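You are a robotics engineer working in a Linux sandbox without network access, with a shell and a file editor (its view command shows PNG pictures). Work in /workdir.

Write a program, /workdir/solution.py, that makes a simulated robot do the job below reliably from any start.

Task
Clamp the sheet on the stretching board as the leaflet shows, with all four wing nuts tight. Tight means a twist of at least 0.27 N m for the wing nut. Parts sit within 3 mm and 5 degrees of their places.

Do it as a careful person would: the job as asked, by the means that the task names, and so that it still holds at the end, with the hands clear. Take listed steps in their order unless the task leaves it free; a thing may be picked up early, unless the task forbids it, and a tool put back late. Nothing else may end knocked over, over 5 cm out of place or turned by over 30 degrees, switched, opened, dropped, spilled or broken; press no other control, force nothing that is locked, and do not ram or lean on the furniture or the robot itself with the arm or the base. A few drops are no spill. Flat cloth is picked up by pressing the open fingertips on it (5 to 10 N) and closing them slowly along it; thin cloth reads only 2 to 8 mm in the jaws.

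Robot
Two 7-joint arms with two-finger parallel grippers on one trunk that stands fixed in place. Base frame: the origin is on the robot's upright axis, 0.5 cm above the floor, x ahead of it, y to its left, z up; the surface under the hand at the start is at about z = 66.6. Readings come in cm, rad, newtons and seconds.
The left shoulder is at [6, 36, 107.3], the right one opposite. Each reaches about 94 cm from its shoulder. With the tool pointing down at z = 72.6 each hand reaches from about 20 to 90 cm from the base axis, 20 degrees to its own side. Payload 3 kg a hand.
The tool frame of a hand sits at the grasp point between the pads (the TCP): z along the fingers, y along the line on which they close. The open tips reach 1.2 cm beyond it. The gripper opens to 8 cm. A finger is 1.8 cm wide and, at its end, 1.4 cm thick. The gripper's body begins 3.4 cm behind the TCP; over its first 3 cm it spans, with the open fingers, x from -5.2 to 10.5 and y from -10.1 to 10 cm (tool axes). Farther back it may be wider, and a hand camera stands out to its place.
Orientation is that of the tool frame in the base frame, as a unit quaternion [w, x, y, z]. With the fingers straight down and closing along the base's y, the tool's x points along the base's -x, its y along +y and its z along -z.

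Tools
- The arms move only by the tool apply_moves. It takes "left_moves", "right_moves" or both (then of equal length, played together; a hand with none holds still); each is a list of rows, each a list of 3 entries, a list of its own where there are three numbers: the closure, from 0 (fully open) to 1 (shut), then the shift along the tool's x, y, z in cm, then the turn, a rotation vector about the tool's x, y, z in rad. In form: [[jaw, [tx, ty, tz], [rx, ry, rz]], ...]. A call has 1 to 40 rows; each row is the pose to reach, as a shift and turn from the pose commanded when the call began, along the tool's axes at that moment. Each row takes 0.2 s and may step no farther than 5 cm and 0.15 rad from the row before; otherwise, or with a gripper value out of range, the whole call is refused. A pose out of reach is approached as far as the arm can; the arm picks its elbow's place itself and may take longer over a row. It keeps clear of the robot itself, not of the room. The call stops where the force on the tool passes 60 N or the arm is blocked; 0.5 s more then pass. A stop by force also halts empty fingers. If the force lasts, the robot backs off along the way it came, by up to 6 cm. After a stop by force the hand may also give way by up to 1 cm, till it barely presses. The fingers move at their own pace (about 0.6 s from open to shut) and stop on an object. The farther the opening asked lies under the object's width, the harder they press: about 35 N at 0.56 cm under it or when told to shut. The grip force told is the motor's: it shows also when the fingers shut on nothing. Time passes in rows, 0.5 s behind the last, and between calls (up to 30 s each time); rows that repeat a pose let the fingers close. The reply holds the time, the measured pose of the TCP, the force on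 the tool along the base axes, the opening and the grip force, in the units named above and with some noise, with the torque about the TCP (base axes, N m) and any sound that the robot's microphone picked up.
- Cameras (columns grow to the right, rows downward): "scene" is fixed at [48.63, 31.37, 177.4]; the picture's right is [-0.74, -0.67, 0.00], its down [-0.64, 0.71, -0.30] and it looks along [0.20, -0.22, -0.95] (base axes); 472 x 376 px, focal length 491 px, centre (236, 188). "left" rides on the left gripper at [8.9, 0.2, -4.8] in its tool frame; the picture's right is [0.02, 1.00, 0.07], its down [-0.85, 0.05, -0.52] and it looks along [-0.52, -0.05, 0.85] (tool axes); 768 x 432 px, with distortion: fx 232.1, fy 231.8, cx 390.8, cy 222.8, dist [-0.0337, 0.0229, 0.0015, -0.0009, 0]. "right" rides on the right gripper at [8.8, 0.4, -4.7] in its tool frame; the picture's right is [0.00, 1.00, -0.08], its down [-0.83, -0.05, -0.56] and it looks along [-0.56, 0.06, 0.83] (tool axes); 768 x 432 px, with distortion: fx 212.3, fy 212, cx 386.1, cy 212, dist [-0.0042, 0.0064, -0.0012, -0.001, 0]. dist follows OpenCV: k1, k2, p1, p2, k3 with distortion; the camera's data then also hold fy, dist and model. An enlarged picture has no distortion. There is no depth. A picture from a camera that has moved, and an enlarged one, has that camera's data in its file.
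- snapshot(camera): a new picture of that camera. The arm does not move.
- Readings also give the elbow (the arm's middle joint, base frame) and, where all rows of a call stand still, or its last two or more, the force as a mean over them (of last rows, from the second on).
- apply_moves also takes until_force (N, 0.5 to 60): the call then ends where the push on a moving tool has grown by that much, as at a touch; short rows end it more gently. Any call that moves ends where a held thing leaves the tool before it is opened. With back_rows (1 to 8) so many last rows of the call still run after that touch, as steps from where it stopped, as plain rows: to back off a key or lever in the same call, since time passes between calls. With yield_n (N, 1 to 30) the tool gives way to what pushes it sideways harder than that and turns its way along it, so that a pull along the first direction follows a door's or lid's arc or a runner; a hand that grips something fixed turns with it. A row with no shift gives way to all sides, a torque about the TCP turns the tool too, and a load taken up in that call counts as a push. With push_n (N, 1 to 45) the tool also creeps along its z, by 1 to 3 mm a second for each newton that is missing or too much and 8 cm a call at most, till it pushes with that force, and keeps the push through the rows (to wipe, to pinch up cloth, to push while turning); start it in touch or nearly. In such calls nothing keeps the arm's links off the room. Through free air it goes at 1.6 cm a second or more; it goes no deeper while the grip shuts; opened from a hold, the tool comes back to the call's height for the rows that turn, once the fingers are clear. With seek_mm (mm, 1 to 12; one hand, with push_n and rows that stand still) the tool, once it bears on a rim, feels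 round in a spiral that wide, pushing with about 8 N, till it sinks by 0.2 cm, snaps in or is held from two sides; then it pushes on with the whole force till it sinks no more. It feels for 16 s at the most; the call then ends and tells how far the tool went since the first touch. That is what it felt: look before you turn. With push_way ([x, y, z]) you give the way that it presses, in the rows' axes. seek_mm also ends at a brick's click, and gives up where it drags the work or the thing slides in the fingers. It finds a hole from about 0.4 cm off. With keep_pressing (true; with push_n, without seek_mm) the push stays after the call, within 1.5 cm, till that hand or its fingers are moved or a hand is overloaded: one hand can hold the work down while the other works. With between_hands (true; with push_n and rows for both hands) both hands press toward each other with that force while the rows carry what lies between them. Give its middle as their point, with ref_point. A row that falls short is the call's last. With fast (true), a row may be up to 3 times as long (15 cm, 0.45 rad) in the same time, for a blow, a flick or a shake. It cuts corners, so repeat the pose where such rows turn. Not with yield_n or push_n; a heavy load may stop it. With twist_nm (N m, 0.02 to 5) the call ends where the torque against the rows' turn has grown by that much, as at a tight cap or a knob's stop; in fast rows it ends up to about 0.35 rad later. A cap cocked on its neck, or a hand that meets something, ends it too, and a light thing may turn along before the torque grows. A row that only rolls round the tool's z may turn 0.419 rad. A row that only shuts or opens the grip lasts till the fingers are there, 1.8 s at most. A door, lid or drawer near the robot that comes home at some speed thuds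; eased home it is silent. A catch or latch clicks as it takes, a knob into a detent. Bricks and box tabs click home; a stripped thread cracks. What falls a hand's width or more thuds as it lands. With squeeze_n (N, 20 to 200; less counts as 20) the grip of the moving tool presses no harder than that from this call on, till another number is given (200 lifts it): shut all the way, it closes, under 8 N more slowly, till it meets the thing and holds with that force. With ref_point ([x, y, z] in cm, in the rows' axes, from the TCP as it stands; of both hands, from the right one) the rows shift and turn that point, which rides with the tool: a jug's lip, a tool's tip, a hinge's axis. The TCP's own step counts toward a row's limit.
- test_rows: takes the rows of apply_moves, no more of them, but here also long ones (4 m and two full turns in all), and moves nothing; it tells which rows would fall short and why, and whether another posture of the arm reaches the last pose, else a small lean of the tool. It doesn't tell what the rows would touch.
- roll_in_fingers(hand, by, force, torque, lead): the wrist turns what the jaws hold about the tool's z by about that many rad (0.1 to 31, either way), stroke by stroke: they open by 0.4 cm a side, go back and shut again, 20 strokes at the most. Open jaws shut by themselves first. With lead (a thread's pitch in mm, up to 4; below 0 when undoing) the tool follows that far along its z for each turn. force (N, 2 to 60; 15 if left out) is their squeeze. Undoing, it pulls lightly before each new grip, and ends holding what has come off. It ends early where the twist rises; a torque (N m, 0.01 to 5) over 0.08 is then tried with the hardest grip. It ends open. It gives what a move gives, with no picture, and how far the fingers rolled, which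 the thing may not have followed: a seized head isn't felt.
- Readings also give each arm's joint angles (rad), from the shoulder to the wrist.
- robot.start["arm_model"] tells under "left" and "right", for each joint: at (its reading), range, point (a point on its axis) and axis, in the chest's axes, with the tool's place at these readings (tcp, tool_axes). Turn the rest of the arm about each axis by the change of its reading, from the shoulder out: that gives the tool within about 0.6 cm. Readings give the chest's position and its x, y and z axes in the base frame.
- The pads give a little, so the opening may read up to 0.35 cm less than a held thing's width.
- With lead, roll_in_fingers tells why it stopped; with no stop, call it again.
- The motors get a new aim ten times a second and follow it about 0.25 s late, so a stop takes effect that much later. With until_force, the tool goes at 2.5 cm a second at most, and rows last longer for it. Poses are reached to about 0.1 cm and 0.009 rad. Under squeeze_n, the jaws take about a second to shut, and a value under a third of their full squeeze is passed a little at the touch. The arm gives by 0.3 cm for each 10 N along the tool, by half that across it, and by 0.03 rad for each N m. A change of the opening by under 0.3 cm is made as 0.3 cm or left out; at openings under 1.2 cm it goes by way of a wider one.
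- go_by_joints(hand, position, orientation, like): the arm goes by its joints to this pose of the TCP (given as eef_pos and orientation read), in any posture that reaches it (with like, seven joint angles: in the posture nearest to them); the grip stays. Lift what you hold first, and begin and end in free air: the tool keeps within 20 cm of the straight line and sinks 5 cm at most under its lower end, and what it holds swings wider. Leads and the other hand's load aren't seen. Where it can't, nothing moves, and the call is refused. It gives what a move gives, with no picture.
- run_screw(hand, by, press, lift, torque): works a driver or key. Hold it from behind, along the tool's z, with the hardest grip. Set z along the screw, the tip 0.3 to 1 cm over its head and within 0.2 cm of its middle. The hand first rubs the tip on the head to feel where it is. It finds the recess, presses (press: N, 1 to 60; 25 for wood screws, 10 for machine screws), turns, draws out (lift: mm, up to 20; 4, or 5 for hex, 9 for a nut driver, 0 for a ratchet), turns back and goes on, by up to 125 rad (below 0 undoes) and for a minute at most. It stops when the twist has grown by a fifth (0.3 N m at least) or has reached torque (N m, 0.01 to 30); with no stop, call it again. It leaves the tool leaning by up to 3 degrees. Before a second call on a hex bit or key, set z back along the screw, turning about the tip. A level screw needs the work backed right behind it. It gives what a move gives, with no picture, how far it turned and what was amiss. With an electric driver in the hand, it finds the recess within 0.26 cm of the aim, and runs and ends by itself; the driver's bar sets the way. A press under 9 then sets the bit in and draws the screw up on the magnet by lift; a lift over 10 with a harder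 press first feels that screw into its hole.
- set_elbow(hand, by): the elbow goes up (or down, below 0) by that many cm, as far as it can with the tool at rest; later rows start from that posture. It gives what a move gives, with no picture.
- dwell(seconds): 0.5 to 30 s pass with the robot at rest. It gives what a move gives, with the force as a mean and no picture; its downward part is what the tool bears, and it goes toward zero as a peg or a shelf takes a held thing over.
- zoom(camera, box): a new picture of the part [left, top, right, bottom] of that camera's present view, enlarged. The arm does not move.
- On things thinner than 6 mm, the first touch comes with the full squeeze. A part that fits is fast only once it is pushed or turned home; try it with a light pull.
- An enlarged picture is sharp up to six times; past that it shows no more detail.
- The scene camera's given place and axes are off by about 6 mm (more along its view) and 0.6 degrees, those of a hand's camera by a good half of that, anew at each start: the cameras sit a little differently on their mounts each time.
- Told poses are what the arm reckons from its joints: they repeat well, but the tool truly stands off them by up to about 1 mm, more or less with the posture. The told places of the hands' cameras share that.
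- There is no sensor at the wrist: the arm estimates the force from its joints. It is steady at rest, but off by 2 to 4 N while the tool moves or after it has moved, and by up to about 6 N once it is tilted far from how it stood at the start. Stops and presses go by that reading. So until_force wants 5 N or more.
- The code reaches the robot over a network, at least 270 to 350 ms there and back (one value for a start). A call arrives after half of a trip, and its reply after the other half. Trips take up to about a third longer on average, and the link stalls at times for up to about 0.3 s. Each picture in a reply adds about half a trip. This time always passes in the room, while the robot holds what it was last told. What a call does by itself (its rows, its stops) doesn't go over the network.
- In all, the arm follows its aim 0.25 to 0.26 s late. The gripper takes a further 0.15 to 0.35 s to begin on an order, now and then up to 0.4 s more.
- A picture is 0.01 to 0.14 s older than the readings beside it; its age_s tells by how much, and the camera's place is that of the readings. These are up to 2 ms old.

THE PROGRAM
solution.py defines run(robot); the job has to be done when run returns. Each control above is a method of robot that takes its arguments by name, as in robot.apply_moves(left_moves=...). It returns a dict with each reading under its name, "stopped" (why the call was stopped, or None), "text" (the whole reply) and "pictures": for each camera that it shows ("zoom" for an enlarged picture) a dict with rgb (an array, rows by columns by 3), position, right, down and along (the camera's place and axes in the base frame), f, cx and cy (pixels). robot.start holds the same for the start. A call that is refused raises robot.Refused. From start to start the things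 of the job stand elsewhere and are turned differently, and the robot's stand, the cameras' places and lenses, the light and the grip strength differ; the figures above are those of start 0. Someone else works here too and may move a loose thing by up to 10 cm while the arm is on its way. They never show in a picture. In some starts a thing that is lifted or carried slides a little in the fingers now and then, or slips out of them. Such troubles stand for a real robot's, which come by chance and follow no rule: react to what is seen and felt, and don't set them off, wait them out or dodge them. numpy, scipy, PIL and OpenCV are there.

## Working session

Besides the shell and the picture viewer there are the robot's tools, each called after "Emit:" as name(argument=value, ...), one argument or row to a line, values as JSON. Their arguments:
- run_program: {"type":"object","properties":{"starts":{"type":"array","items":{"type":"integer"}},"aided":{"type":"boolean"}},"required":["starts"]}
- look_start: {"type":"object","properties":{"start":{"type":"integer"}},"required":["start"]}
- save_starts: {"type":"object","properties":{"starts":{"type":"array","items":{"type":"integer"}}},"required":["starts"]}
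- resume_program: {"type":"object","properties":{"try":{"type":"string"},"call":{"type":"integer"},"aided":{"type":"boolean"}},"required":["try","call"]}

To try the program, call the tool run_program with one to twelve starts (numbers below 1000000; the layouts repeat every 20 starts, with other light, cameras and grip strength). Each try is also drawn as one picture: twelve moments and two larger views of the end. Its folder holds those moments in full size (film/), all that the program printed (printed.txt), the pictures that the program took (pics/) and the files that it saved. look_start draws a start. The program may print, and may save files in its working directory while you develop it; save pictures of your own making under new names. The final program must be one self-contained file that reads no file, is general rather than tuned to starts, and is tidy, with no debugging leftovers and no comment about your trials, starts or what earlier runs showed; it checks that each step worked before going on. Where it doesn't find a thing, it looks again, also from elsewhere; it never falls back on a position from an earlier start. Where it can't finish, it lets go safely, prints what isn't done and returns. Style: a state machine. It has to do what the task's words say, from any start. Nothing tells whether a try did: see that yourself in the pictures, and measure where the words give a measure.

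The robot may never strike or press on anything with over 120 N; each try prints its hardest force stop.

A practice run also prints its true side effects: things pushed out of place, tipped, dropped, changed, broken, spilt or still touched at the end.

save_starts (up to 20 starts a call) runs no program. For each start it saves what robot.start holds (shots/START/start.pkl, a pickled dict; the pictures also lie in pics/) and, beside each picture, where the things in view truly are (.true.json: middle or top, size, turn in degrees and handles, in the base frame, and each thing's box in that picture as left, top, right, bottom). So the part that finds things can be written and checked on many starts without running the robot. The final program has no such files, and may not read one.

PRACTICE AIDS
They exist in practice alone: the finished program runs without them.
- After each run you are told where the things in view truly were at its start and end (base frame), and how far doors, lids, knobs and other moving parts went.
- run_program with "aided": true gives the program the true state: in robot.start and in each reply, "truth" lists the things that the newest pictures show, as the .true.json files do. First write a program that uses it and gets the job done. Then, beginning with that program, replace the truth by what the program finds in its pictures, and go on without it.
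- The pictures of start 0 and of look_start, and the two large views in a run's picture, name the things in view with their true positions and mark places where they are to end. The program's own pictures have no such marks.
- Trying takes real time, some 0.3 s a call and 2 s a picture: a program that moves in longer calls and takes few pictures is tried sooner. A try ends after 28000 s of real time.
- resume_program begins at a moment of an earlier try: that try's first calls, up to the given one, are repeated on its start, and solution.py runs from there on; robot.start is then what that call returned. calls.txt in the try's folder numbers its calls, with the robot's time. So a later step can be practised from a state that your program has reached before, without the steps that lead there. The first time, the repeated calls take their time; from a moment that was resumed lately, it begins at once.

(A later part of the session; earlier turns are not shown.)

View /workdir/tmp/m.png

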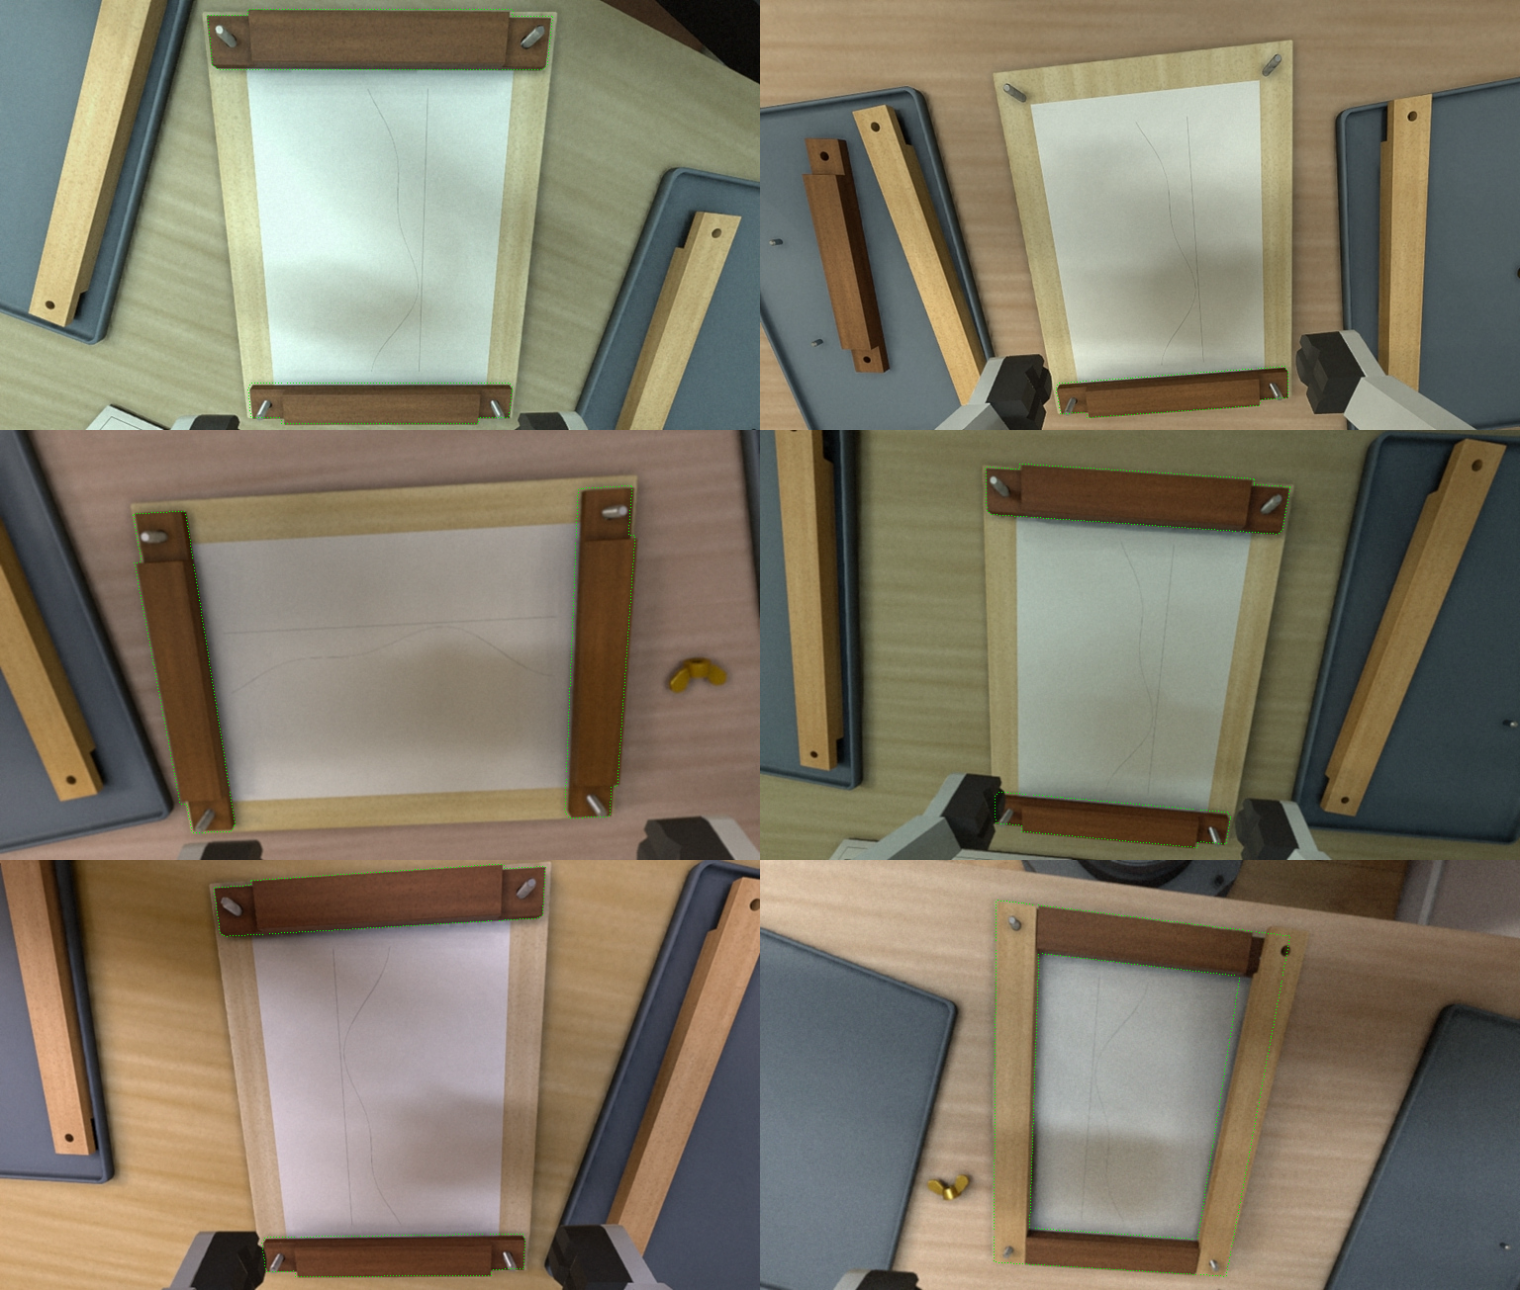

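```bash
cd /workdir && wc -l src/*.py dev/*.py && cat src/a_core.py src/d_site.py
```

```text
   270 src/a_core.py
    99 src/b_sheet.py
   238 src/c_rig.py
   189 src/d_site.py
   280 src/e_find.py
   141 src/f_move.py
   215 src/g_plan.py
   550 src/h_job.py
    46 dev/base.py
    12 dev/chk.py
     7 dev/ed.py
    79 dev/exp1.py
    19 dev/exp2.py
    65 dev/exp3.py
    48 dev/lib.py
    11 dev/mont.py
    28 dev/ortho.py
    26 dev/t1.py
    25 dev/t2.py
    24 dev/t3.py
    14 dev/t4.py
    91 dev/tail.py
     7 dev/truth.py
  2484 total
import itertools
from collections import namedtuple

import cv2
import numpy as np
from scipy.optimize import least_squares
from scipy.spatial.transform import Rotation

# ------------------------------------------------------------------ geometry

HANDS = ("left", "right")
SIDE = {"left": 1, "right": -1}
OTHER = {"left": "right", "right": "left"}
UP = np.array([0.0, 0.0, 1.0])
STILL = np.zeros(3)
FINGERS_DOWN = np.diag([-1.0, 1.0, -1.0])
TIP = 1.2  # how far the fingertips reach beyond the TCP
WRIST = 20.7  # how far the wrist lies behind it


def norm(v):
    return float(np.linalg.norm(v))


def unit(v):
    return np.asarray(v, float) / max(norm(v), 1e-9)


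def flat(v):
    return np.array([v[0], v[1], 0.0])


def at_height(p, z):
    return np.array([p[0], p[1], z], float)


def heading(angle):
    return np.array([np.cos(angle), np.sin(angle), 0.0])


def bearing(v):
    return float(np.arctan2(v[1], v[0]))


def wrap(angle, period=2 * np.pi):
    return (angle + period / 2) % period - period / 2


def turn(vector):
    return cv2.Rodrigues(np.asarray(vector, float))[0]


def turn_vector(matrix):
    return Rotation.from_matrix(matrix).as_rotvec()


def tool_axes(yaw, pitch=0.0, roll=0.0):
    """Fingers down, the camera looking along yaw; a positive pitch raises the camera."""
    return turn(UP * yaw) @ FINGERS_DOWN @ turn([roll, pitch, 0.0])


def box(xs, ys, zs):
    return np.array(list(itertools.product(xs, ys, zs)), float)


def ring(radius, z, count=24):
    a = np.arange(count) * 2 * np.pi / count
    return np.column_stack([radius * np.cos(a), radius * np.sin(a), np.full(count, z)])


def placed(parts, origin, axes):
    return [origin + part @ axes.T for part in parts]


def meeting_point(rays):
    """The point nearest to all (origin, direction) rays, and its largest miss."""
    across = [np.eye(3) - np.outer(d, d) for _, d in rays]
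    point = np.linalg.lstsq(sum(across), sum(a @ o for a, (o, _) in zip(across, rays)), rcond=None)[0]
    return point, max(norm(a @ (point - o)) for a, (o, _) in zip(across, rays))


# ------------------------------------------------------------------ pictures


class View:
    """A picture as a pinhole view. `fix` corrects the told camera pose, in the camera's axes."""

    def __init__(self, picture, fix=np.zeros(6)):
        self.rgb = np.ascontiguousarray(picture["rgb"], np.uint8)
        self.size = np.array(self.rgb.shape[1::-1])
        self.focal = np.array([picture["f"], picture.get("fy", picture["f"])], float)
        self.centre = np.array([picture["cx"], picture["cy"]]) - 0.5
        self.free = np.ones(self.rgb.shape[:2], np.uint8)
        if picture.get("dist") is not None:
            k = np.array([[self.focal[0], 0, self.centre[0]], [0, self.focal[1], self.centre[1]], [0, 0, 1]])
            maps = cv2.initUndistortRectifyMap(
                k, np.asarray(picture["dist"], float), None, k, tuple(self.size), cv2.CV_32FC1)
            self.rgb = cv2.remap(self.rgb, *maps, cv2.INTER_CUBIC, borderMode=cv2.BORDER_REPLICATE)
            self.free = cv2.remap(self.free, *maps, cv2.INTER_NEAREST)
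        self.smooth = cv2.GaussianBlur(self.rgb.astype(np.float32), (0, 0), 0.9)
        self.told_place = np.array(picture["position"], float)
        self.told_axes = Rotation.from_matrix(
            np.column_stack([picture[name] for name in ("right", "down", "along")])).as_matrix()
        self.correct(fix)

    def correct(self, fix):
        self.place = self.told_place + self.told_axes @ fix[:3]
        self.axes = self.told_axes @ turn(fix[3:])

    def depth(self, points):
        return (np.asarray(points) - self.place) @ self.axes[:, 2]

    def project(self, points):
        local = (np.asarray(points) - self.place) @ self.axes
        return self.centre + self.focal * local[..., :2] / np.maximum(local[..., 2:], 0.3)

    def ray(self, pixels):
        xy = (np.asarray(pixels, float) - self.centre) / self.focal
        d = xy @ self.axes[:, :2].T + self.axes[:, 2]
        return d / np.linalg.norm(d, axis=-1, keepdims=True)

    def on_level(self, pixels, z):
        d = self.ray(pixels)
        return self.place + d * (z - self.place[2]) / np.minimum(d[..., 2:], -0.02)

    def px_per_cm(self, point):
        return self.focal[0] / max(float(self.depth(point)), 1.0)

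    def shows(self, points):
        """Which of the points lie in the picture and are not masked."""
        seen = sample(self.free, self.project(points), cv2.INTER_NEAREST, cv2.BORDER_CONSTANT)
        return (seen > 0) & (self.depth(points) > 0.5)

    def cover(self, parts, grow=0):
        """The mask of the pixels that the convex parts cover."""
        mask = np.zeros(self.free.shape, np.uint8)
        for part in parts:
            hull = cv2.convexHull(np.round(np.clip(self.project(part), -2e4, 2e4)).astype(np.int32))
            cv2.fillConvexPoly(mask, hull, 1)
            if grow:
                cv2.polylines(mask, [hull], True, 1, 2 * int(grow))
        return mask

    def mask_out(self, parts):
        self.free = self.free & (1 - self.cover(parts))


def sample(image, pixels, how=cv2.INTER_LINEAR, border=cv2.BORDER_REPLICATE):
    pixels = np.asarray(pixels, np.float32)
    grid = pixels.reshape(-1, pixels.shape[-2] if pixels.ndim > 1 else 1, 2)
    return cv2.remap(image, grid, None, how, borderMode=border).reshape(pixels.shape[:-1] + image.shape[2:])


def warmth(rgb):
    return np.log((rgb[..., 0] + 6.0) / (rgb[..., 2] + 6.0))


def redness(rgb):
    return np.log((rgb[..., 0] + 6.0) / (rgb[..., 1] + 6.0))


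def contrast(a, b):
    """How unlike two colours are; a change of tint counts more than one of shade."""
    mean = 0.5 * (a + b) + 8.0
    level = np.linalg.norm(mean, axis=-1, keepdims=True)
    step = (b - a) / level
    shade = np.sum(step * mean / level, axis=-1) ** 2
    return np.sqrt(shade + 9.0 * np.maximum(np.sum(step * step, axis=-1) - shade, 0.0))


def to_warmer(inner, outer):
    return contrast(inner, outer) * (warmth(outer) > warmth(inner))


def to_brighter(inner, outer):
    return np.maximum((outer - inner).mean(axis=-1), 0.0) / 100.0


def outline(view, parts, spacing):
    """Points along the outline of a union of convex parts: vertex weights and outward normals."""
    starts = np.cumsum([0] + [len(part) for part in parts])
    vertices = np.vstack(parts)
    pixels, depth = view.project(vertices), np.maximum(view.depth(vertices), 0.3)
    hulls = []
    for first, last in zip(starts, starts[1:]):
        a = first + cv2.convexHull(pixels[first:last].astype(np.float32), returnPoints=False).ravel()
        b = np.roll(a, -1)
        step = pixels[b] - pixels[a]
        length = np.linalg.norm(step, axis=1) + 1e-9
        hulls.append((a, b, length, np.column_stack([step[:, 1], -step[:, 0]]) / length[:, None]))
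    all_weights, all_normals = [], []
    for a, b, length, normal in hulls:
        ends = np.cumsum(length)
        along = np.arange(spacing / 2, ends[-1], max(spacing, ends[-1] / 600))
        edge = np.searchsorted(ends, along)
        share = 1 - (ends[edge] - along) / length[edge]
        share = share * depth[a[edge]] / (share * depth[a[edge]] + (1 - share) * depth[b[edge]])
        weights = np.zeros((len(edge), len(vertices)))
        weights[np.arange(len(edge)), a[edge]] = 1 - share
        weights[np.arange(len(edge)), b[edge]] += share
        spots = view.project(weights @ vertices)
        keep = np.ones(len(edge), bool)
        for other, _, _, other_normal in hulls:
            if other is not a:
                keep &= (spots @ other_normal.T - np.sum(pixels[other] * other_normal, axis=1)).max(axis=1) > 0.3
        all_weights.append(weights[keep])
        all_normals.append(normal[edge][keep])
    return np.vstack(all_weights), np.vstack(all_normals)


class Edges:
    """The picture's edges found within `reach` pixels of a model's outline."""

    def __init__(self, view, parts, reach, strength=contrast, wanted=None, floor=0.04):
        weights, normals = outline(view, parts, 4.0)
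        points = weights @ np.vstack(parts)
        keep = view.shows(points) if len(points) else np.zeros(0, bool)
        if wanted is not None:
            keep &= wanted(points)
        self.view, self.tried = view, int(keep.sum())
        self.weights, self.normals, self.found = weights[keep], normals[keep], view.project(points[keep])
        if self.tried:
            self._search(reach, strength, floor)

    def _search(self, reach, strength, floor):
        steps = np.arange(-np.ceil(reach) - 1.5, np.ceil(reach) + 1.6, 0.5)
        lines = self.found[:, None] + self.normals[:, None] * steps[:, None]
        sideways = self.normals[:, None, ::-1] * [1.4, -1.4]
        colour = sum(sample(self.view.smooth, lines + k * sideways) for k in (-1, 0, 1)) / 3
        free = sample(self.view.free, lines, cv2.INTER_NEAREST, cv2.BORDER_CONSTANT)
        power = strength(colour[:, :-4], colour[:, 4:]) * free[:, :-4] * free[:, 4:]
        before, here, after, steps = power[:, :-2], power[:, 1:-1], power[:, 2:], steps[3:-3]
        peaks = here * (here >= before) * (here > after) * (here > floor)
        rows, best = np.arange(len(here)), np.argmax(peaks * np.exp(-(steps / reach) ** 2), axis=1)
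        before, here, after = before[rows, best], here[rows, best], after[rows, best]
        offset = steps[best] + 0.25 * (after - before) / np.maximum(2 * here - before - after, 1e-6)
        good = peaks[rows, best] > 0
        self.found = (self.found + self.normals * offset[:, None])[good]
        self.weights, self.normals = self.weights[good], self.normals[good]

    def misses(self, parts):
        return np.sum((self.view.project(self.weights @ np.vstack(parts)) - self.found) * self.normals, axis=1)

    def support(self, parts, within=1.5):
        return float(np.sum(np.abs(self.misses(parts)) < within)) / max(self.tried, 8)


def robust_fit(misses, start, prior, spread, scale):
    """Parameters near `prior` that make most of the misses small."""
    def residuals(x):
        m = misses(prior + x * spread)
        return np.concatenate([np.sign(m) * np.sqrt(np.log1p((m / scale) ** 2)), x])
    return prior + spread * least_squares(residuals, (start - prior) / spread, method="lm", max_nfev=25 * len(prior),
                                          xtol=1e-4, ftol=1e-4).x


def fit_outline(views, shape, guess, spread, reaches, **search):
    """Fit the parameters of shape() to the views. Reaches are in cm; also gives each view's support."""
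    guess, spread = np.array(guess, float), np.array(spread, float)
    x = guess
    for reach in reaches:
        parts = shape(x)
        reach_px = [max(2.5, reach * view.px_per_cm(parts[0].mean(axis=0))) for view in views]
        edges = [Edges(view, parts, px, **search) for view, px in zip(views, reach_px)]

        def misses(y):
            moved = shape(y)
            return np.concatenate([e.misses(moved) for e in edges])
        x = robust_fit(misses, x, guess, spread, max(0.7, 0.25 * np.mean(reach_px)))
    return x, [e.support(shape(x), 0.6 * px) for e, px in zip(edges, reach_px)]


# ------------------------------------------------------------------ the kit, and what is known of the workplace

WING = [(0.49, 0.2), (1.02, 0.45), (1.52, 0.95), (1.63, 1.15), (1.57, 1.55), (1.37, 1.73), (1.02, 1.73), (0.83, 1.6),
        (0.41, 0.74)]  # its profile: distance from the nut's axis, height over the nut's base
PINS = [(-4.85, 5.4, 0), (3.95, 5.4, 0)]  # the pegs in a tray
CORNERS = [(1, 1), (1, -1), (-1, -1), (-1, 1)]
SEATS = [("short", 0, 1), ("short", 2, 3), ("long", 1, 2), ("long", 3, 0)]  # a bar's kind and its two studs

Part = namedtuple("Part", "kind place axes")  # place: the middle of the underside; x along a bar or the wings
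Block = namedtuple("Block", "middle axes half")


class Kit:
    """The shapes of the parts; sizes in plan and heights each have their own scale."""

    def __init__(self, wide, high):
        self.wide, self.high = wide, high
        self.scale = np.array([wide, wide, high])
        self.board = self.scale * [26.4, 19.91, 1.75]
        self.studs = self.scale * [11.43, 8.15, 2.33]
        self.tray = self.scale * [28.13, 18.18, 1.146]
        self.tray_floor = 0.516 * high
        self.size = {"short": self.scale * [18.71, 2.42, 1.4], "long": self.scale * [25.28, 2.42, 1.4],
                     "nut": self.scale * [3.26, 1.3, 1.74]}
        self.bar_width, self.bar_height = self.size["long"][1:]
        self.span = self.size["nut"][0]
        self.shapes = {"short": self._bar("short", 0.0), "long": self._bar("long", 0.5), "nut": self._nut()}

    def _bar(self, kind, lap_from):
        length, width, height = self.size[kind]
        across, lap = [-width / 2, width / 2], [lap_from * height, (lap_from + 0.5) * height]
        laps = [box([end * (length / 2 - width - 0.2), end * length / 2], across, lap) for end in (1, -1)]
        return [box([width - length / 2, length / 2 - width], across, [0, height])] + laps

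    def _nut(self):
        wings = [np.array([(side * out, y, z) for out, z in WING for y in (-0.125, 0.125)]) for side in (1, -1)]
        return [piece * self.scale for piece in [np.vstack([ring(0.652, 0, 16), ring(0.55, 0.87, 16)])] + wings]

    def shape(self, part):
        return placed(self.shapes[part.kind], part.place, part.axes)

    def middle(self, part):
        return part.place + part.axes[:, 2] * self.size[part.kind][2] / 2

    def block(self, part):
        return Block(self.middle(part), part.axes, self.size[part.kind] / 2)

    def stud(self, top):
        radius = 0.26 * self.wide
        return [top + np.vstack([ring(radius, -1.9), ring(radius, -0.11), ring(0.71 * radius, 0)])]


def relative(part, place, axes):
    """The part as seen from a tool at that pose."""
    return Part(part.kind, (part.place - place) @ axes, axes.T @ part.axes)


def absolute(held, place, axes):
    return Part(held.kind, place + axes @ held.place, axes @ held.axes)


def slab(x, size, z):
    """The upright block of that size which stands at x = (x, y, yaw) on the level z."""
    return Block(at_height(x, z + size[2] / 2), turn(UP * x[2]), np.asarray(size) / 2)


def corners(block):
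    return block.middle + box(*[(-h, h) for h in block.half]) @ block.axes.T


def balls(points, radius):
    return np.column_stack([points, np.full(len(points), radius)])


def finger_balls(width):
    """Balls (x, y, z, radius) in tool axes that stand for the fingers when clearances are judged."""
    tip = box(np.linspace(-0.9, 0.9, 5), width / 2 + np.linspace(0, 1.4, 4), [TIP, 0.4])
    shank = [(x, width / 2 + y, z) for x in (-1, 0, 1) for y, z in ((1.6, -0.5), (2.0, -1.4), (2.5, -2.4))]
    finger = np.vstack([tip, shank])
    return balls(np.vstack([finger, finger * [1, -1, 1]]), 0.0)


BODY_BALLS = np.vstack([
    balls(box([-1.5, 0, 1.5], np.linspace(-9.9, 9.9, 15), [-3.6]), 0.5),  # the gripper's underside
    balls(box([-2.5, 2.5], [-10, 10], [-6]), 0.5),
    balls(box([-4.9], [-2, 0, 2], [-4.8, -7]), 0.5),  # the box on its back
    balls([(x, y, z) for x, z in ((10.3, -3.9), (11.8, -5.6), (8.8, -4.9)) for y in (-2, -0.7, 0.7, 2)], 0.5),  # camera
    balls(box([0], [0], [-14, -21, -28]), 6.0)])  # wrist


def clearance(blocks, shape, poses):
    """For each pose of the tool, the least distance between the balls of the shape and the blocks."""
    points = np.array([place + shape[:, :3] @ axes.T for place, axes in poses])
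    gaps = [((np.abs((points - b.middle) @ b.axes) - b.half).max(axis=2) - shape[:, 3]).min(axis=1) for b in blocks]
    return np.min(gaps + [np.full(len(poses), 20.0)], axis=0)


class Site:
    """Where everything was last seen."""

    def __init__(self, sheet):
        self.sheet = sheet
        self.kit = Kit(self.wide(), self.wide())
        self.trays = []  # (x, y, yaw)
        self.room = 45.0  # from the board's middle to the table's front edge
        self.screens = {}  # the leaflet and any wall, as blocks
        self.loose = []  # parts that are still to be fitted
        self.seated = set()  # seats that hold their bar
        self.capped = set()  # studs that have a nut on them
        self.tight = set()  # studs whose nut is tight

    def wide(self):
        return float(np.sum(self.sheet[4:]) / SHEET.sum())

    @property
    def middle(self):
        return self.sheet[:3]

    @property
    def table(self):
        return self.sheet[2] - self.kit.board[2]

    @property
    def bar_top(self):
        return self.sheet[2] + self.kit.bar_height

    @property
    def ahead(self):
        """The yaw of that axis of the board which points away from the robot."""
        return wrap(self.sheet[3], np.pi / 2)

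    def stud(self, index):
        return self.middle + turn(UP * self.sheet[3]) @ (self.kit.studs * [*CORNERS[index], 1])

    def is_on_stud(self, nut, index):
        return norm(flat(nut.place - self.stud(index))) < 0.9 and nut.axes[2, 2] > 0.95

    def bar_in(self, seat):
        a, b = self.stud(seat[1]), self.stud(seat[2])
        return Part(seat[0], at_height((a + b) / 2, self.sheet[2]), turn(UP * bearing(b - a)))

    def bars(self):
        return [part for part in self.loose if part.kind != "nut"] + [self.bar_in(seat) for seat in self.seated]

    def nuts(self):
        return [part for part in self.loose if part.kind == "nut"]

    def floors(self):
        trays = [slab(x, [*self.kit.tray[:2], self.kit.tray_floor], self.table) for x in self.trays]
        return [slab(self.sheet[[0, 1, 3]], self.kit.board, self.table)] + trays

    def on_table(self, point):
        ahead, aside, _ = (point - self.middle) @ turn(UP * self.ahead)
        return -max(self.room + 2, 24) < ahead < 50 and abs(aside) < 66

    def leaflet_face(self):
        """The printed part of the leaflet, whose drawings must not be taken for parts."""
        leaflet = self.screens.get("leaflet")
        if leaflet is None:
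            return []
        return [corners(Block(leaflet.middle + 2.5 * leaflet.axes[:, 2], leaflet.axes, leaflet.half * [0, 1, 1]))]

    def level(self, point):
        """The height of the table, tray or board at that point."""
        tops = [b.middle[2] + b.half[2] for b in self.floors() if np.all(np.abs(flat(point - b.middle) @ b.axes) < b.half)]
        return max(tops + [self.table])

    def blocks(self, without=None, above=0.0):
        """What a hand has to keep clear of, leaving out one part and whatever is lower than `above`."""
        kit = self.kit
        found = self.floors() + list(self.screens.values())
        for i in range(4):
            size = [kit.span, kit.span, 3.2 * kit.high] if i in self.capped else [0.6, 0.6, kit.studs[2]]
            found.append(slab(at_height(self.stud(i), 0), size, self.sheet[2]))
        for x, axis, side in itertools.product(self.trays, (0, 1), (1, -1)):
            tray = slab(x, kit.tray, self.table)
            half = np.where(np.arange(3) == axis, 0.25 * kit.wide, tray.half)
            found.append(Block(tray.middle + side * tray.axes @ (tray.half - half), tray.axes, half))
        for x, pin in itertools.product(self.trays, PINS):
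            outward = np.sign((x - self.middle) @ heading(x[2] + np.pi / 2))
            spot = x + turn(UP * x[2]) @ (kit.scale * pin * [1, outward, 0])
            found.append(slab(spot, [0.6, 0.6, kit.tray[2]], self.table))
        found += [kit.block(part) for part in self.bars() + self.nuts() if part is not without]
        return [block for block in found if corners(block)[:, 2].max() > above]

    def replace(self, old, new):
        self.loose = [part for part in self.loose + [new] if part is not old and part is not None]
```

```bash
cd /workdir && cat src/e_find.py
```

```text
# ------------------------------------------------------------------ finding things


class Plan:
    """A square grid on a level, on which views are laid out as if seen from straight above."""

    def __init__(self, middle, half, per_cm):
        self.per_cm = per_cm
        self.points = middle + self.offsets(half)

    def offsets(self, half):
        steps = np.arange(-int(half * self.per_cm), int(half * self.per_cm) + 1) / self.per_cm
        return np.stack(np.meshgrid(steps, steps, [0.0], indexing="ij"), axis=-1)[:, :, 0]

    def lay_out(self, view):
        return sample(view.smooth, view.project(self.points)), view.shows(self.points)

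    def search(self, image, pattern, half, yaws, allowed=1.0):
        """The (x, y, yaw) at which the image is highest on the pattern's first area against its second."""
        best, best_score = None, -np.inf
        for yaw in yaws:
            local = self.offsets(half) @ turn(UP * yaw)
            high, low = pattern(local[..., 0], local[..., 1])
            score = cv2.filter2D(image.astype(np.float32), -1, high / high.sum() - low / low.sum()) * allowed
            if score.max() > best_score:
                best, best_score = at_height(self.points.reshape(-1, 3)[score.argmax()], yaw), float(score.max())
        return best, best_score


def rectangle(length, width, border=1.5):
    def pattern(u, v):
        outside = np.maximum(np.abs(u) - length / 2, np.abs(v) - width / 2)
        return outside < 0, (outside > 0.3) & (outside < border)
    return pattern


def foot_line(length, depth):
    def pattern(u, v):
        inside = (u > 0) & (u < depth) & (np.abs(v) < length / 2)
        return inside, (u > -2) & (u < 1) & (np.abs(v) < length / 2 + 3) & ~inside
    return pattern


def brassiness(rgb):
    return np.log((rgb[..., 1] + 15.0) / (rgb[..., 2] + 15.0))


def table_colour(view, site):
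    points = Plan(at_height(site.middle, site.table), 55, 0.7).points
    seen = view.shows(points) & (np.abs((points - site.middle) @ heading(site.ahead)) < 16)
    colours = sample(view.smooth, view.project(points))[seen] if seen.sum() > 50 else view.smooth.reshape(-1, 3)[::97]
    order = np.argsort(warmth(colours))
    return np.median(colours[order[int(0.55 * len(order)):int(0.85 * len(order))]], axis=0)


def find_surroundings(views, site):
    """The trays, and the leaflet and walls that the hands have to keep clear of."""
    kit, plan = site.kit, Plan(at_height(site.middle, site.table), 85, 2)
    board = site.floors()[0]
    sums = np.zeros((4,) + plan.points.shape[:2])
    for view in views:
        (colours, seen), table = plan.lay_out(view), table_colour(view, site)
        cooler = warmth(table) - warmth(colours)
        votes = [seen, (cooler > 0.28) & (colours[..., 0] < 0.8 * table[0]), cooler > 0.18, cooler > 0.11]
        sums += np.array(votes) * seen * np.linalg.norm(plan.points - view.place, axis=2) ** -3.0
    local = (plan.points - site.middle) @ turn(UP * site.ahead)
    off_board = np.any(np.abs((plan.points - board.middle) @ board.axes) > board.half + 0.5, axis=2)
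    tray_like, paper_like, wall_like = (sums[1:] + 0.4e-12) / (sums[0] + 1e-12) * off_board
    trays, screens = [], {}
    for side in (1, -1):
        x, score = plan.search(tray_like, rectangle(*kit.tray[:2]), 23, site.ahead + np.arange(-0.8, 0.81, 0.04),
                               (np.abs(side * local[..., 1] - 30) < 16) & (np.abs(local[..., 0]) < 25))
        if score > 0.3:
            x, _ = fit_outline(views, lambda y: [corners(slab(y, kit.tray, site.table))], x, [1, 1, 0.05],
                               (1.0, 0.5, 0.25), strength=to_warmer)
            trays.append(x)
            paper_like *= np.any(np.abs((plan.points - at_height(x, site.table)) @ turn(UP * x[2])) > kit.tray / 2 + 1, axis=2)
    x, score = plan.search(paper_like, foot_line(38 * kit.wide, 3), 28, site.ahead + np.arange(-0.9, 0.91, 0.04),
                           (np.abs(local[..., 0] - 23) < 14) & (np.abs(local[..., 1]) < 25))
    if score > 0.45:
        axes, half = turn(UP * x[2]) @ turn([0, 0.58, 0]), np.array([1.5, 20.5, 14.5]) * kit.wide
        screens["leaflet"] = Block(at_height(x, site.table) + axes @ (half * [1, 0, 1]), axes, half)
    for side in (1, -1):
        x, score = plan.search(wall_like, foot_line(50, 8), 30, site.ahead + side * np.pi / 2 + np.arange(-0.6, 0.61, 0.04),
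                               (np.abs(side * local[..., 1] - 62) < 14) & (np.abs(local[..., 0]) < 25))
        if score > 0.55:
            screens[f"wall {side}"] = slab(x + 5 * heading(x[2]), [10, 200, 100], site.table)
    return trays, screens


def fit_board(view, site, guess, reaches):
    """The board's (x, y, yaw) from the part of the sheet that the seated bars leave in view, and its support."""
    (length, width), axes = site.sheet[4:] / 2, turn(UP * site.sheet[3])
    frame = [box([s * length, s * (length + 2)], [-width - 2, width + 2], [0]) for s in (1, -1)]
    frame += [box([-length - 2, length + 2], [s * width, s * (width + 2)], [0]) for s in (1, -1)]
    frame += [(piece - site.middle) @ axes for seat in site.seated for piece in site.kit.shape(site.bar_in(seat))]
    x = np.array(guess)
    for reach in reaches:
        middle, to_local = at_height(x, site.sheet[2]), turn(UP * x[2])
        rim = leaving_paper(view, middle, reach)
        x, support = fit_outline(
            [view], lambda y: placed(frame, at_height(y, middle[2]), turn(UP * y[2])), x, [1, 1, 0.1], [reach],
            strength=lambda wood, paper: rim(paper, wood),
            wanted=lambda points: np.all(np.abs((points - middle) @ to_local)[:, :2] < [length + 0.1, width + 0.1], axis=1))
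    return x, support[0]


def search_board(view, site):
    """The board's rough (x, y, yaw) after it has been moved."""
    plan = Plan(site.middle, 32, 3)
    colours, seen = plan.lay_out(view)
    paper = colours[..., 2] / np.percentile(colours[seen][:, 2], 97) - warmth(colours)
    return plan.search(np.where(seen, paper, np.median(paper)), rectangle(*site.sheet[4:] - 0.8), 18,
                       site.sheet[3] + np.arange(-1.2, 1.21, 0.04), np.linalg.norm(plan.points - site.middle, axis=2) < 18)[0]


def room_in_front(views, site):
    """How far the board's middle is from the table's front edge, along the board's axis."""
    steps = np.arange(site.kit.board[0 if abs(wrap(site.sheet[3], np.pi)) < np.pi / 4 else 1] / 2 + 2, 45, 0.5)
    points = at_height(site.middle, site.table) + (box(-steps, np.linspace(-9, 9, 19), [0]) @ turn(UP * site.ahead).T)
    bare = np.zeros(len(points))
    for view in views:
        bare += view.shows(points) & (contrast(sample(view.smooth, view.project(points)), table_colour(view, site)) < 0.3)
    beyond = np.mean(bare.reshape(len(steps), -1) > 0, axis=1) < 0.5
    return steps[np.argmax(beyond)] if beyond.any() else steps[-1]


def find_holes(view, site):
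    """The small dark spots on wood that one view shows, on the level of a bar's top in its tray."""
    kit = site.kit
    plan = Plan(view.on_level(view.size / 2, site.table + kit.tray_floor + kit.bar_height), 36, 7)
    colours, seen = plan.lay_out(view)
    shade = np.log(colours[..., 0] + 10)
    around = (np.abs(np.linalg.norm(plan.offsets(1.0), axis=2) - 0.68 * kit.wide) < 0.08).astype(np.uint8)
    wood = seen & (warmth(colours) > warmth(table_colour(view, site)) - 0.35)
    depth = (cv2.erode(shade, around) - shade) * cv2.erode(wood.astype(np.uint8), around)
    peaks = (depth > 0.08) & (depth == cv2.dilate(depth, np.ones((7, 7))))
    return plan.points[peaks][np.argsort(-depth[peaks])[:24]]


def guess_bars(view, site):
    """Bars that could lie between two holes: an even strip with an edge along each side."""
    kit, table, guesses = site.kit, table_colour(view, site), []
    for (a, b), (kind, spacing, hole_level) in itertools.product(
            itertools.combinations(find_holes(view, site), 2),
            (("long", 2 * kit.studs[0], kit.bar_height), ("short", 2 * kit.studs[1], kit.bar_height / 2))):
        shrink = spacing / norm(b - a)
        if not 0.88 < shrink < 1.07:
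            continue
        bar = Part(kind, view.place + shrink * ((a + b) / 2 - view.place) - UP * hole_level, turn(UP * bearing(b - a)))
        spots = box(np.linspace(-0.38, 0.38, 16) * spacing, np.array([-0.7, -0.25, 0.25, 0.7]) * kit.bar_width, [kit.bar_height])
        colours = sample(view.smooth, view.project(bar.place + spots @ bar.axes.T)).reshape(16, 4, 3)
        even = np.mean(contrast(colours[:, 1:3], np.median(colours[:, 1], axis=0)) < 0.25)
        edged = np.mean(contrast(colours[:, [1, 2]], colours[:, [0, 3]]) > 0.1)
        wooden = np.mean(warmth(colours[:, 1:3]) > warmth(table) - 0.12)
        if min(even, wooden) > 0.7 and edged > 0.55:
            guesses.append((even + edged, bar))
    return guesses


def fit_part(views, kit, part, spread, reaches, pivot=None, **search):
    """Refine a part's pose; spread and reaches say how far. Also gives each view's support."""
    pivot = kit.middle(part) if pivot is None else pivot

    def moved(x):
        change = turn(part.axes @ x[3:])
        return Part(part.kind, pivot + part.axes @ x[:3] + change @ (part.place - pivot), change @ part.axes)
    x, support = fit_outline(views, lambda y: kit.shape(moved(y)), np.zeros(6), spread, reaches, **search)
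    return moved(x), support


def overlap_bars(a, b):
    """Whether two bars would take up the same room."""
    along, across, up = np.abs((a.place - b.place) @ b.axes)
    return along < 12 and across < 1.5 and up < 1.0 and abs(a.axes[:, 0] @ b.axes[:, 0]) > 0.9


def find_bars(views, site):
    """The bars that are not in their seats."""
    bars = [site.bar_in(seat) for seat in site.seated]
    for _, guess in sorted((g for view in views for g in guess_bars(view, site)), key=lambda g: -g[0])[:24]:
        if site.on_table(guess.place) and all(norm(flat(guess.place - bar.place)) > 2.0 for bar in bars):
            near = sorted((v for v in views if v.shows(guess.place)), key=lambda v: norm(v.place - guess.place))[:3]
            if len(near) > 1:
                bar, support = fit_part(near, site.kit, guess, [1, 1, 1, 0.03, 0.05, 0.05], (0.6, 0.4, 0.25, 0.15))
                if (sorted(support)[-2] > 0.6 and -0.5 < bar.place[2] - site.level(bar.place) < 5
                        and not any(overlap_bars(bar, other) for other in bars)):
                    bars.append(bar)
    return bars[len(site.seated):]


def bar_on_studs(view, site, seat):
    """The bar that lies or hangs on the seat's studs; None if none shows there."""
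    wanted = site.bar_in(seat)
    fits = [fit_part([view], site.kit, wanted._replace(place=wanted.place + rise * UP),
                     [0.01, 0.01, 0.5, 0.002, 0.05, 0.001], (0.4, 0.25, 0.15)) for rise in (0.0, 0.8, 1.6)]
    bar, support = max(fits, key=lambda fit: fit[1][0])
    return bar if support[0] > 0.55 and norm(flat(bar.place - wanted.place)) < 0.3 else None


def brass_spots(view, site):
    """Rays to the nut-sized brass patches of one view."""
    plan = Plan(view.on_level(view.size / 2, site.table + 1), 40, 5)
    (colours, seen), table = plan.lay_out(view), table_colour(view, site)
    brass = brassiness(colours) - brassiness(table) - np.abs(redness(colours) - redness(table) - 0.1)
    bars = [piece for bar in site.bars() for piece in site.kit.shape(bar)]
    brass -= 0.25 * sample(view.cover(bars, 2), view.project(plan.points), cv2.INTER_NEAREST)
    brass = np.clip((brass - 0.15) / 0.3, 0, 1).astype(np.float32) * seen
    near, wide = (cv2.GaussianBlur(brass, (0, 0), size * site.kit.wide * plan.per_cm) for size in (0.85, 2.5))
    peaks = (near - 1.2 * wide > 0.09) & (near == cv2.dilate(near, np.ones((15, 15))))
    return [(view.place, unit(point - view.place)) for point in plan.points[peaks]]


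def find_nuts(views, site):
    """Roughly where nuts are: brass patches on which two views agree."""
    rays = [ray for view in views for ray in brass_spots(view, site) if ray[1][2] < -0.5]
    meetings = sorted(((*meeting_point([rays[i], rays[j]]), i, j) for i, j in itertools.combinations(range(len(rays)), 2)
                       if norm(rays[i][0] - rays[j][0]) > 5), key=lambda m: m[1] + 0.3 * abs(m[0][2] - site.level(m[0]) - 0.7))
    nuts, used = [], set()
    for point, miss, i, j in meetings:
        if miss < 0.7 and -1.5 < point[2] - site.table < 6.5 and site.on_table(point) and not used & {i, j}:
            used |= {n for n, (origin, way) in enumerate(rays) if norm(np.cross(point - origin, way)) < 1.7}
            nuts.append(Part("nut", at_height(point, site.level(point)), np.eye(3)))
    return nuts


def brass_patch(view, point, span):
    """The mask of the brass patch nearest to the point in a close view; None if there is none."""
    brass, free = brassiness(view.smooth) - 0.7 * redness(view.smooth), view.free > 0
    rows, columns = np.indices(brass.shape)
    middle, scale = view.project(point), view.px_per_cm(point)
    for _ in range(3):
        distance = np.hypot(columns - middle[0], rows - middle[1]) / scale / span
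        inner, outer = brass[(distance < 0.6) & free], brass[(distance > 0.7) & (distance < 1.2) & free]
        if min(len(inner), len(outer)) < 200:
            return None
        high, low = np.percentile(inner, 93), np.percentile(outer, 80)
        if high - low < 0.25:
            return None
        mask = (brass > low + 0.35 * (high - low)) & (distance < 0.8) & free
        middle = np.argwhere(mask & (distance < 0.6)).mean(axis=0)[::-1]
    brush = cv2.getStructuringElement(cv2.MORPH_ELLIPSE, (int(0.06 * scale) * 2 + 1,) * 2)
    mask = cv2.morphologyEx(cv2.morphologyEx(mask.astype(np.uint8), cv2.MORPH_CLOSE, brush), cv2.MORPH_OPEN, brush)
    count, labels = cv2.connectedComponents(mask)
    mask = np.isin(labels, [i for i in range(1, count) if distance[labels == i].mean() < 0.5]).astype(np.uint8)
    return mask if mask.sum() > 0.06 * (scale * span) ** 2 else None


def leaving_brass(inner, outer):
    return np.maximum(brassiness(inner) - brassiness(outer), 0) * 0.5 + 0.3 * contrast(inner, outer)


def nut_postures():
    """Ways in which a nut may stand, lie or lean, each with how unlikely it is."""
    yaws = np.arange(0, 2 * np.pi, np.pi / 9)
    postures = [(0.0, turn(UP * yaw)) for yaw in yaws[:9]]
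    for yaw, tip, roll in itertools.product(yaws, (0.5, 1.05, 1.57, 2.08, 2.6), (-0.8, -0.3, 0, 0.3, 0.8)):
        at_rest = tip == 1.57 and abs(roll) < 0.5 or (tip, roll) == (2.08, 0)
        postures.append((0.0 if at_rest else 0.04, turn(UP * yaw) @ turn([tip, 0, 0]) @ turn(UP * roll)))
    return postures


def fit_nut(views, kit, point):
    """The pose of the nut near the point, from close views; None if no nut is there."""
    masks = [brass_patch(view, point, kit.span) for view in views]
    if any(mask is None for mask in masks):
        return None
    rays = [(view.place, view.ray(np.argwhere(mask).mean(axis=0)[::-1])) for view, mask in zip(views, masks)]
    middle = meeting_point(rays)[0]

    def overlap(nut):
        covers = [view.cover(kit.shape(nut)) & view.free for view in views]
        return np.mean([np.count_nonzero(c & m) / np.count_nonzero(c | m) for c, m in zip(covers, masks)])
    guesses = [(doubt, Part("nut", middle - axes[:, 2] * 0.75 * kit.high, axes)) for doubt, axes in nut_postures()]
    fits = [fit_part(views, kit, guess, [0.3] * 6, (0.4, 0.3, 0.15, 0.08), strength=leaving_brass)
            for _, guess in sorted(guesses, key=lambda g: g[0] - overlap(g[1]))[:5]]
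    quality, nut = max(((overlap(nut) + np.mean(support), nut) for nut, support in fits), key=lambda f: f[0])
    return nut if quality > 1.35 else None
```

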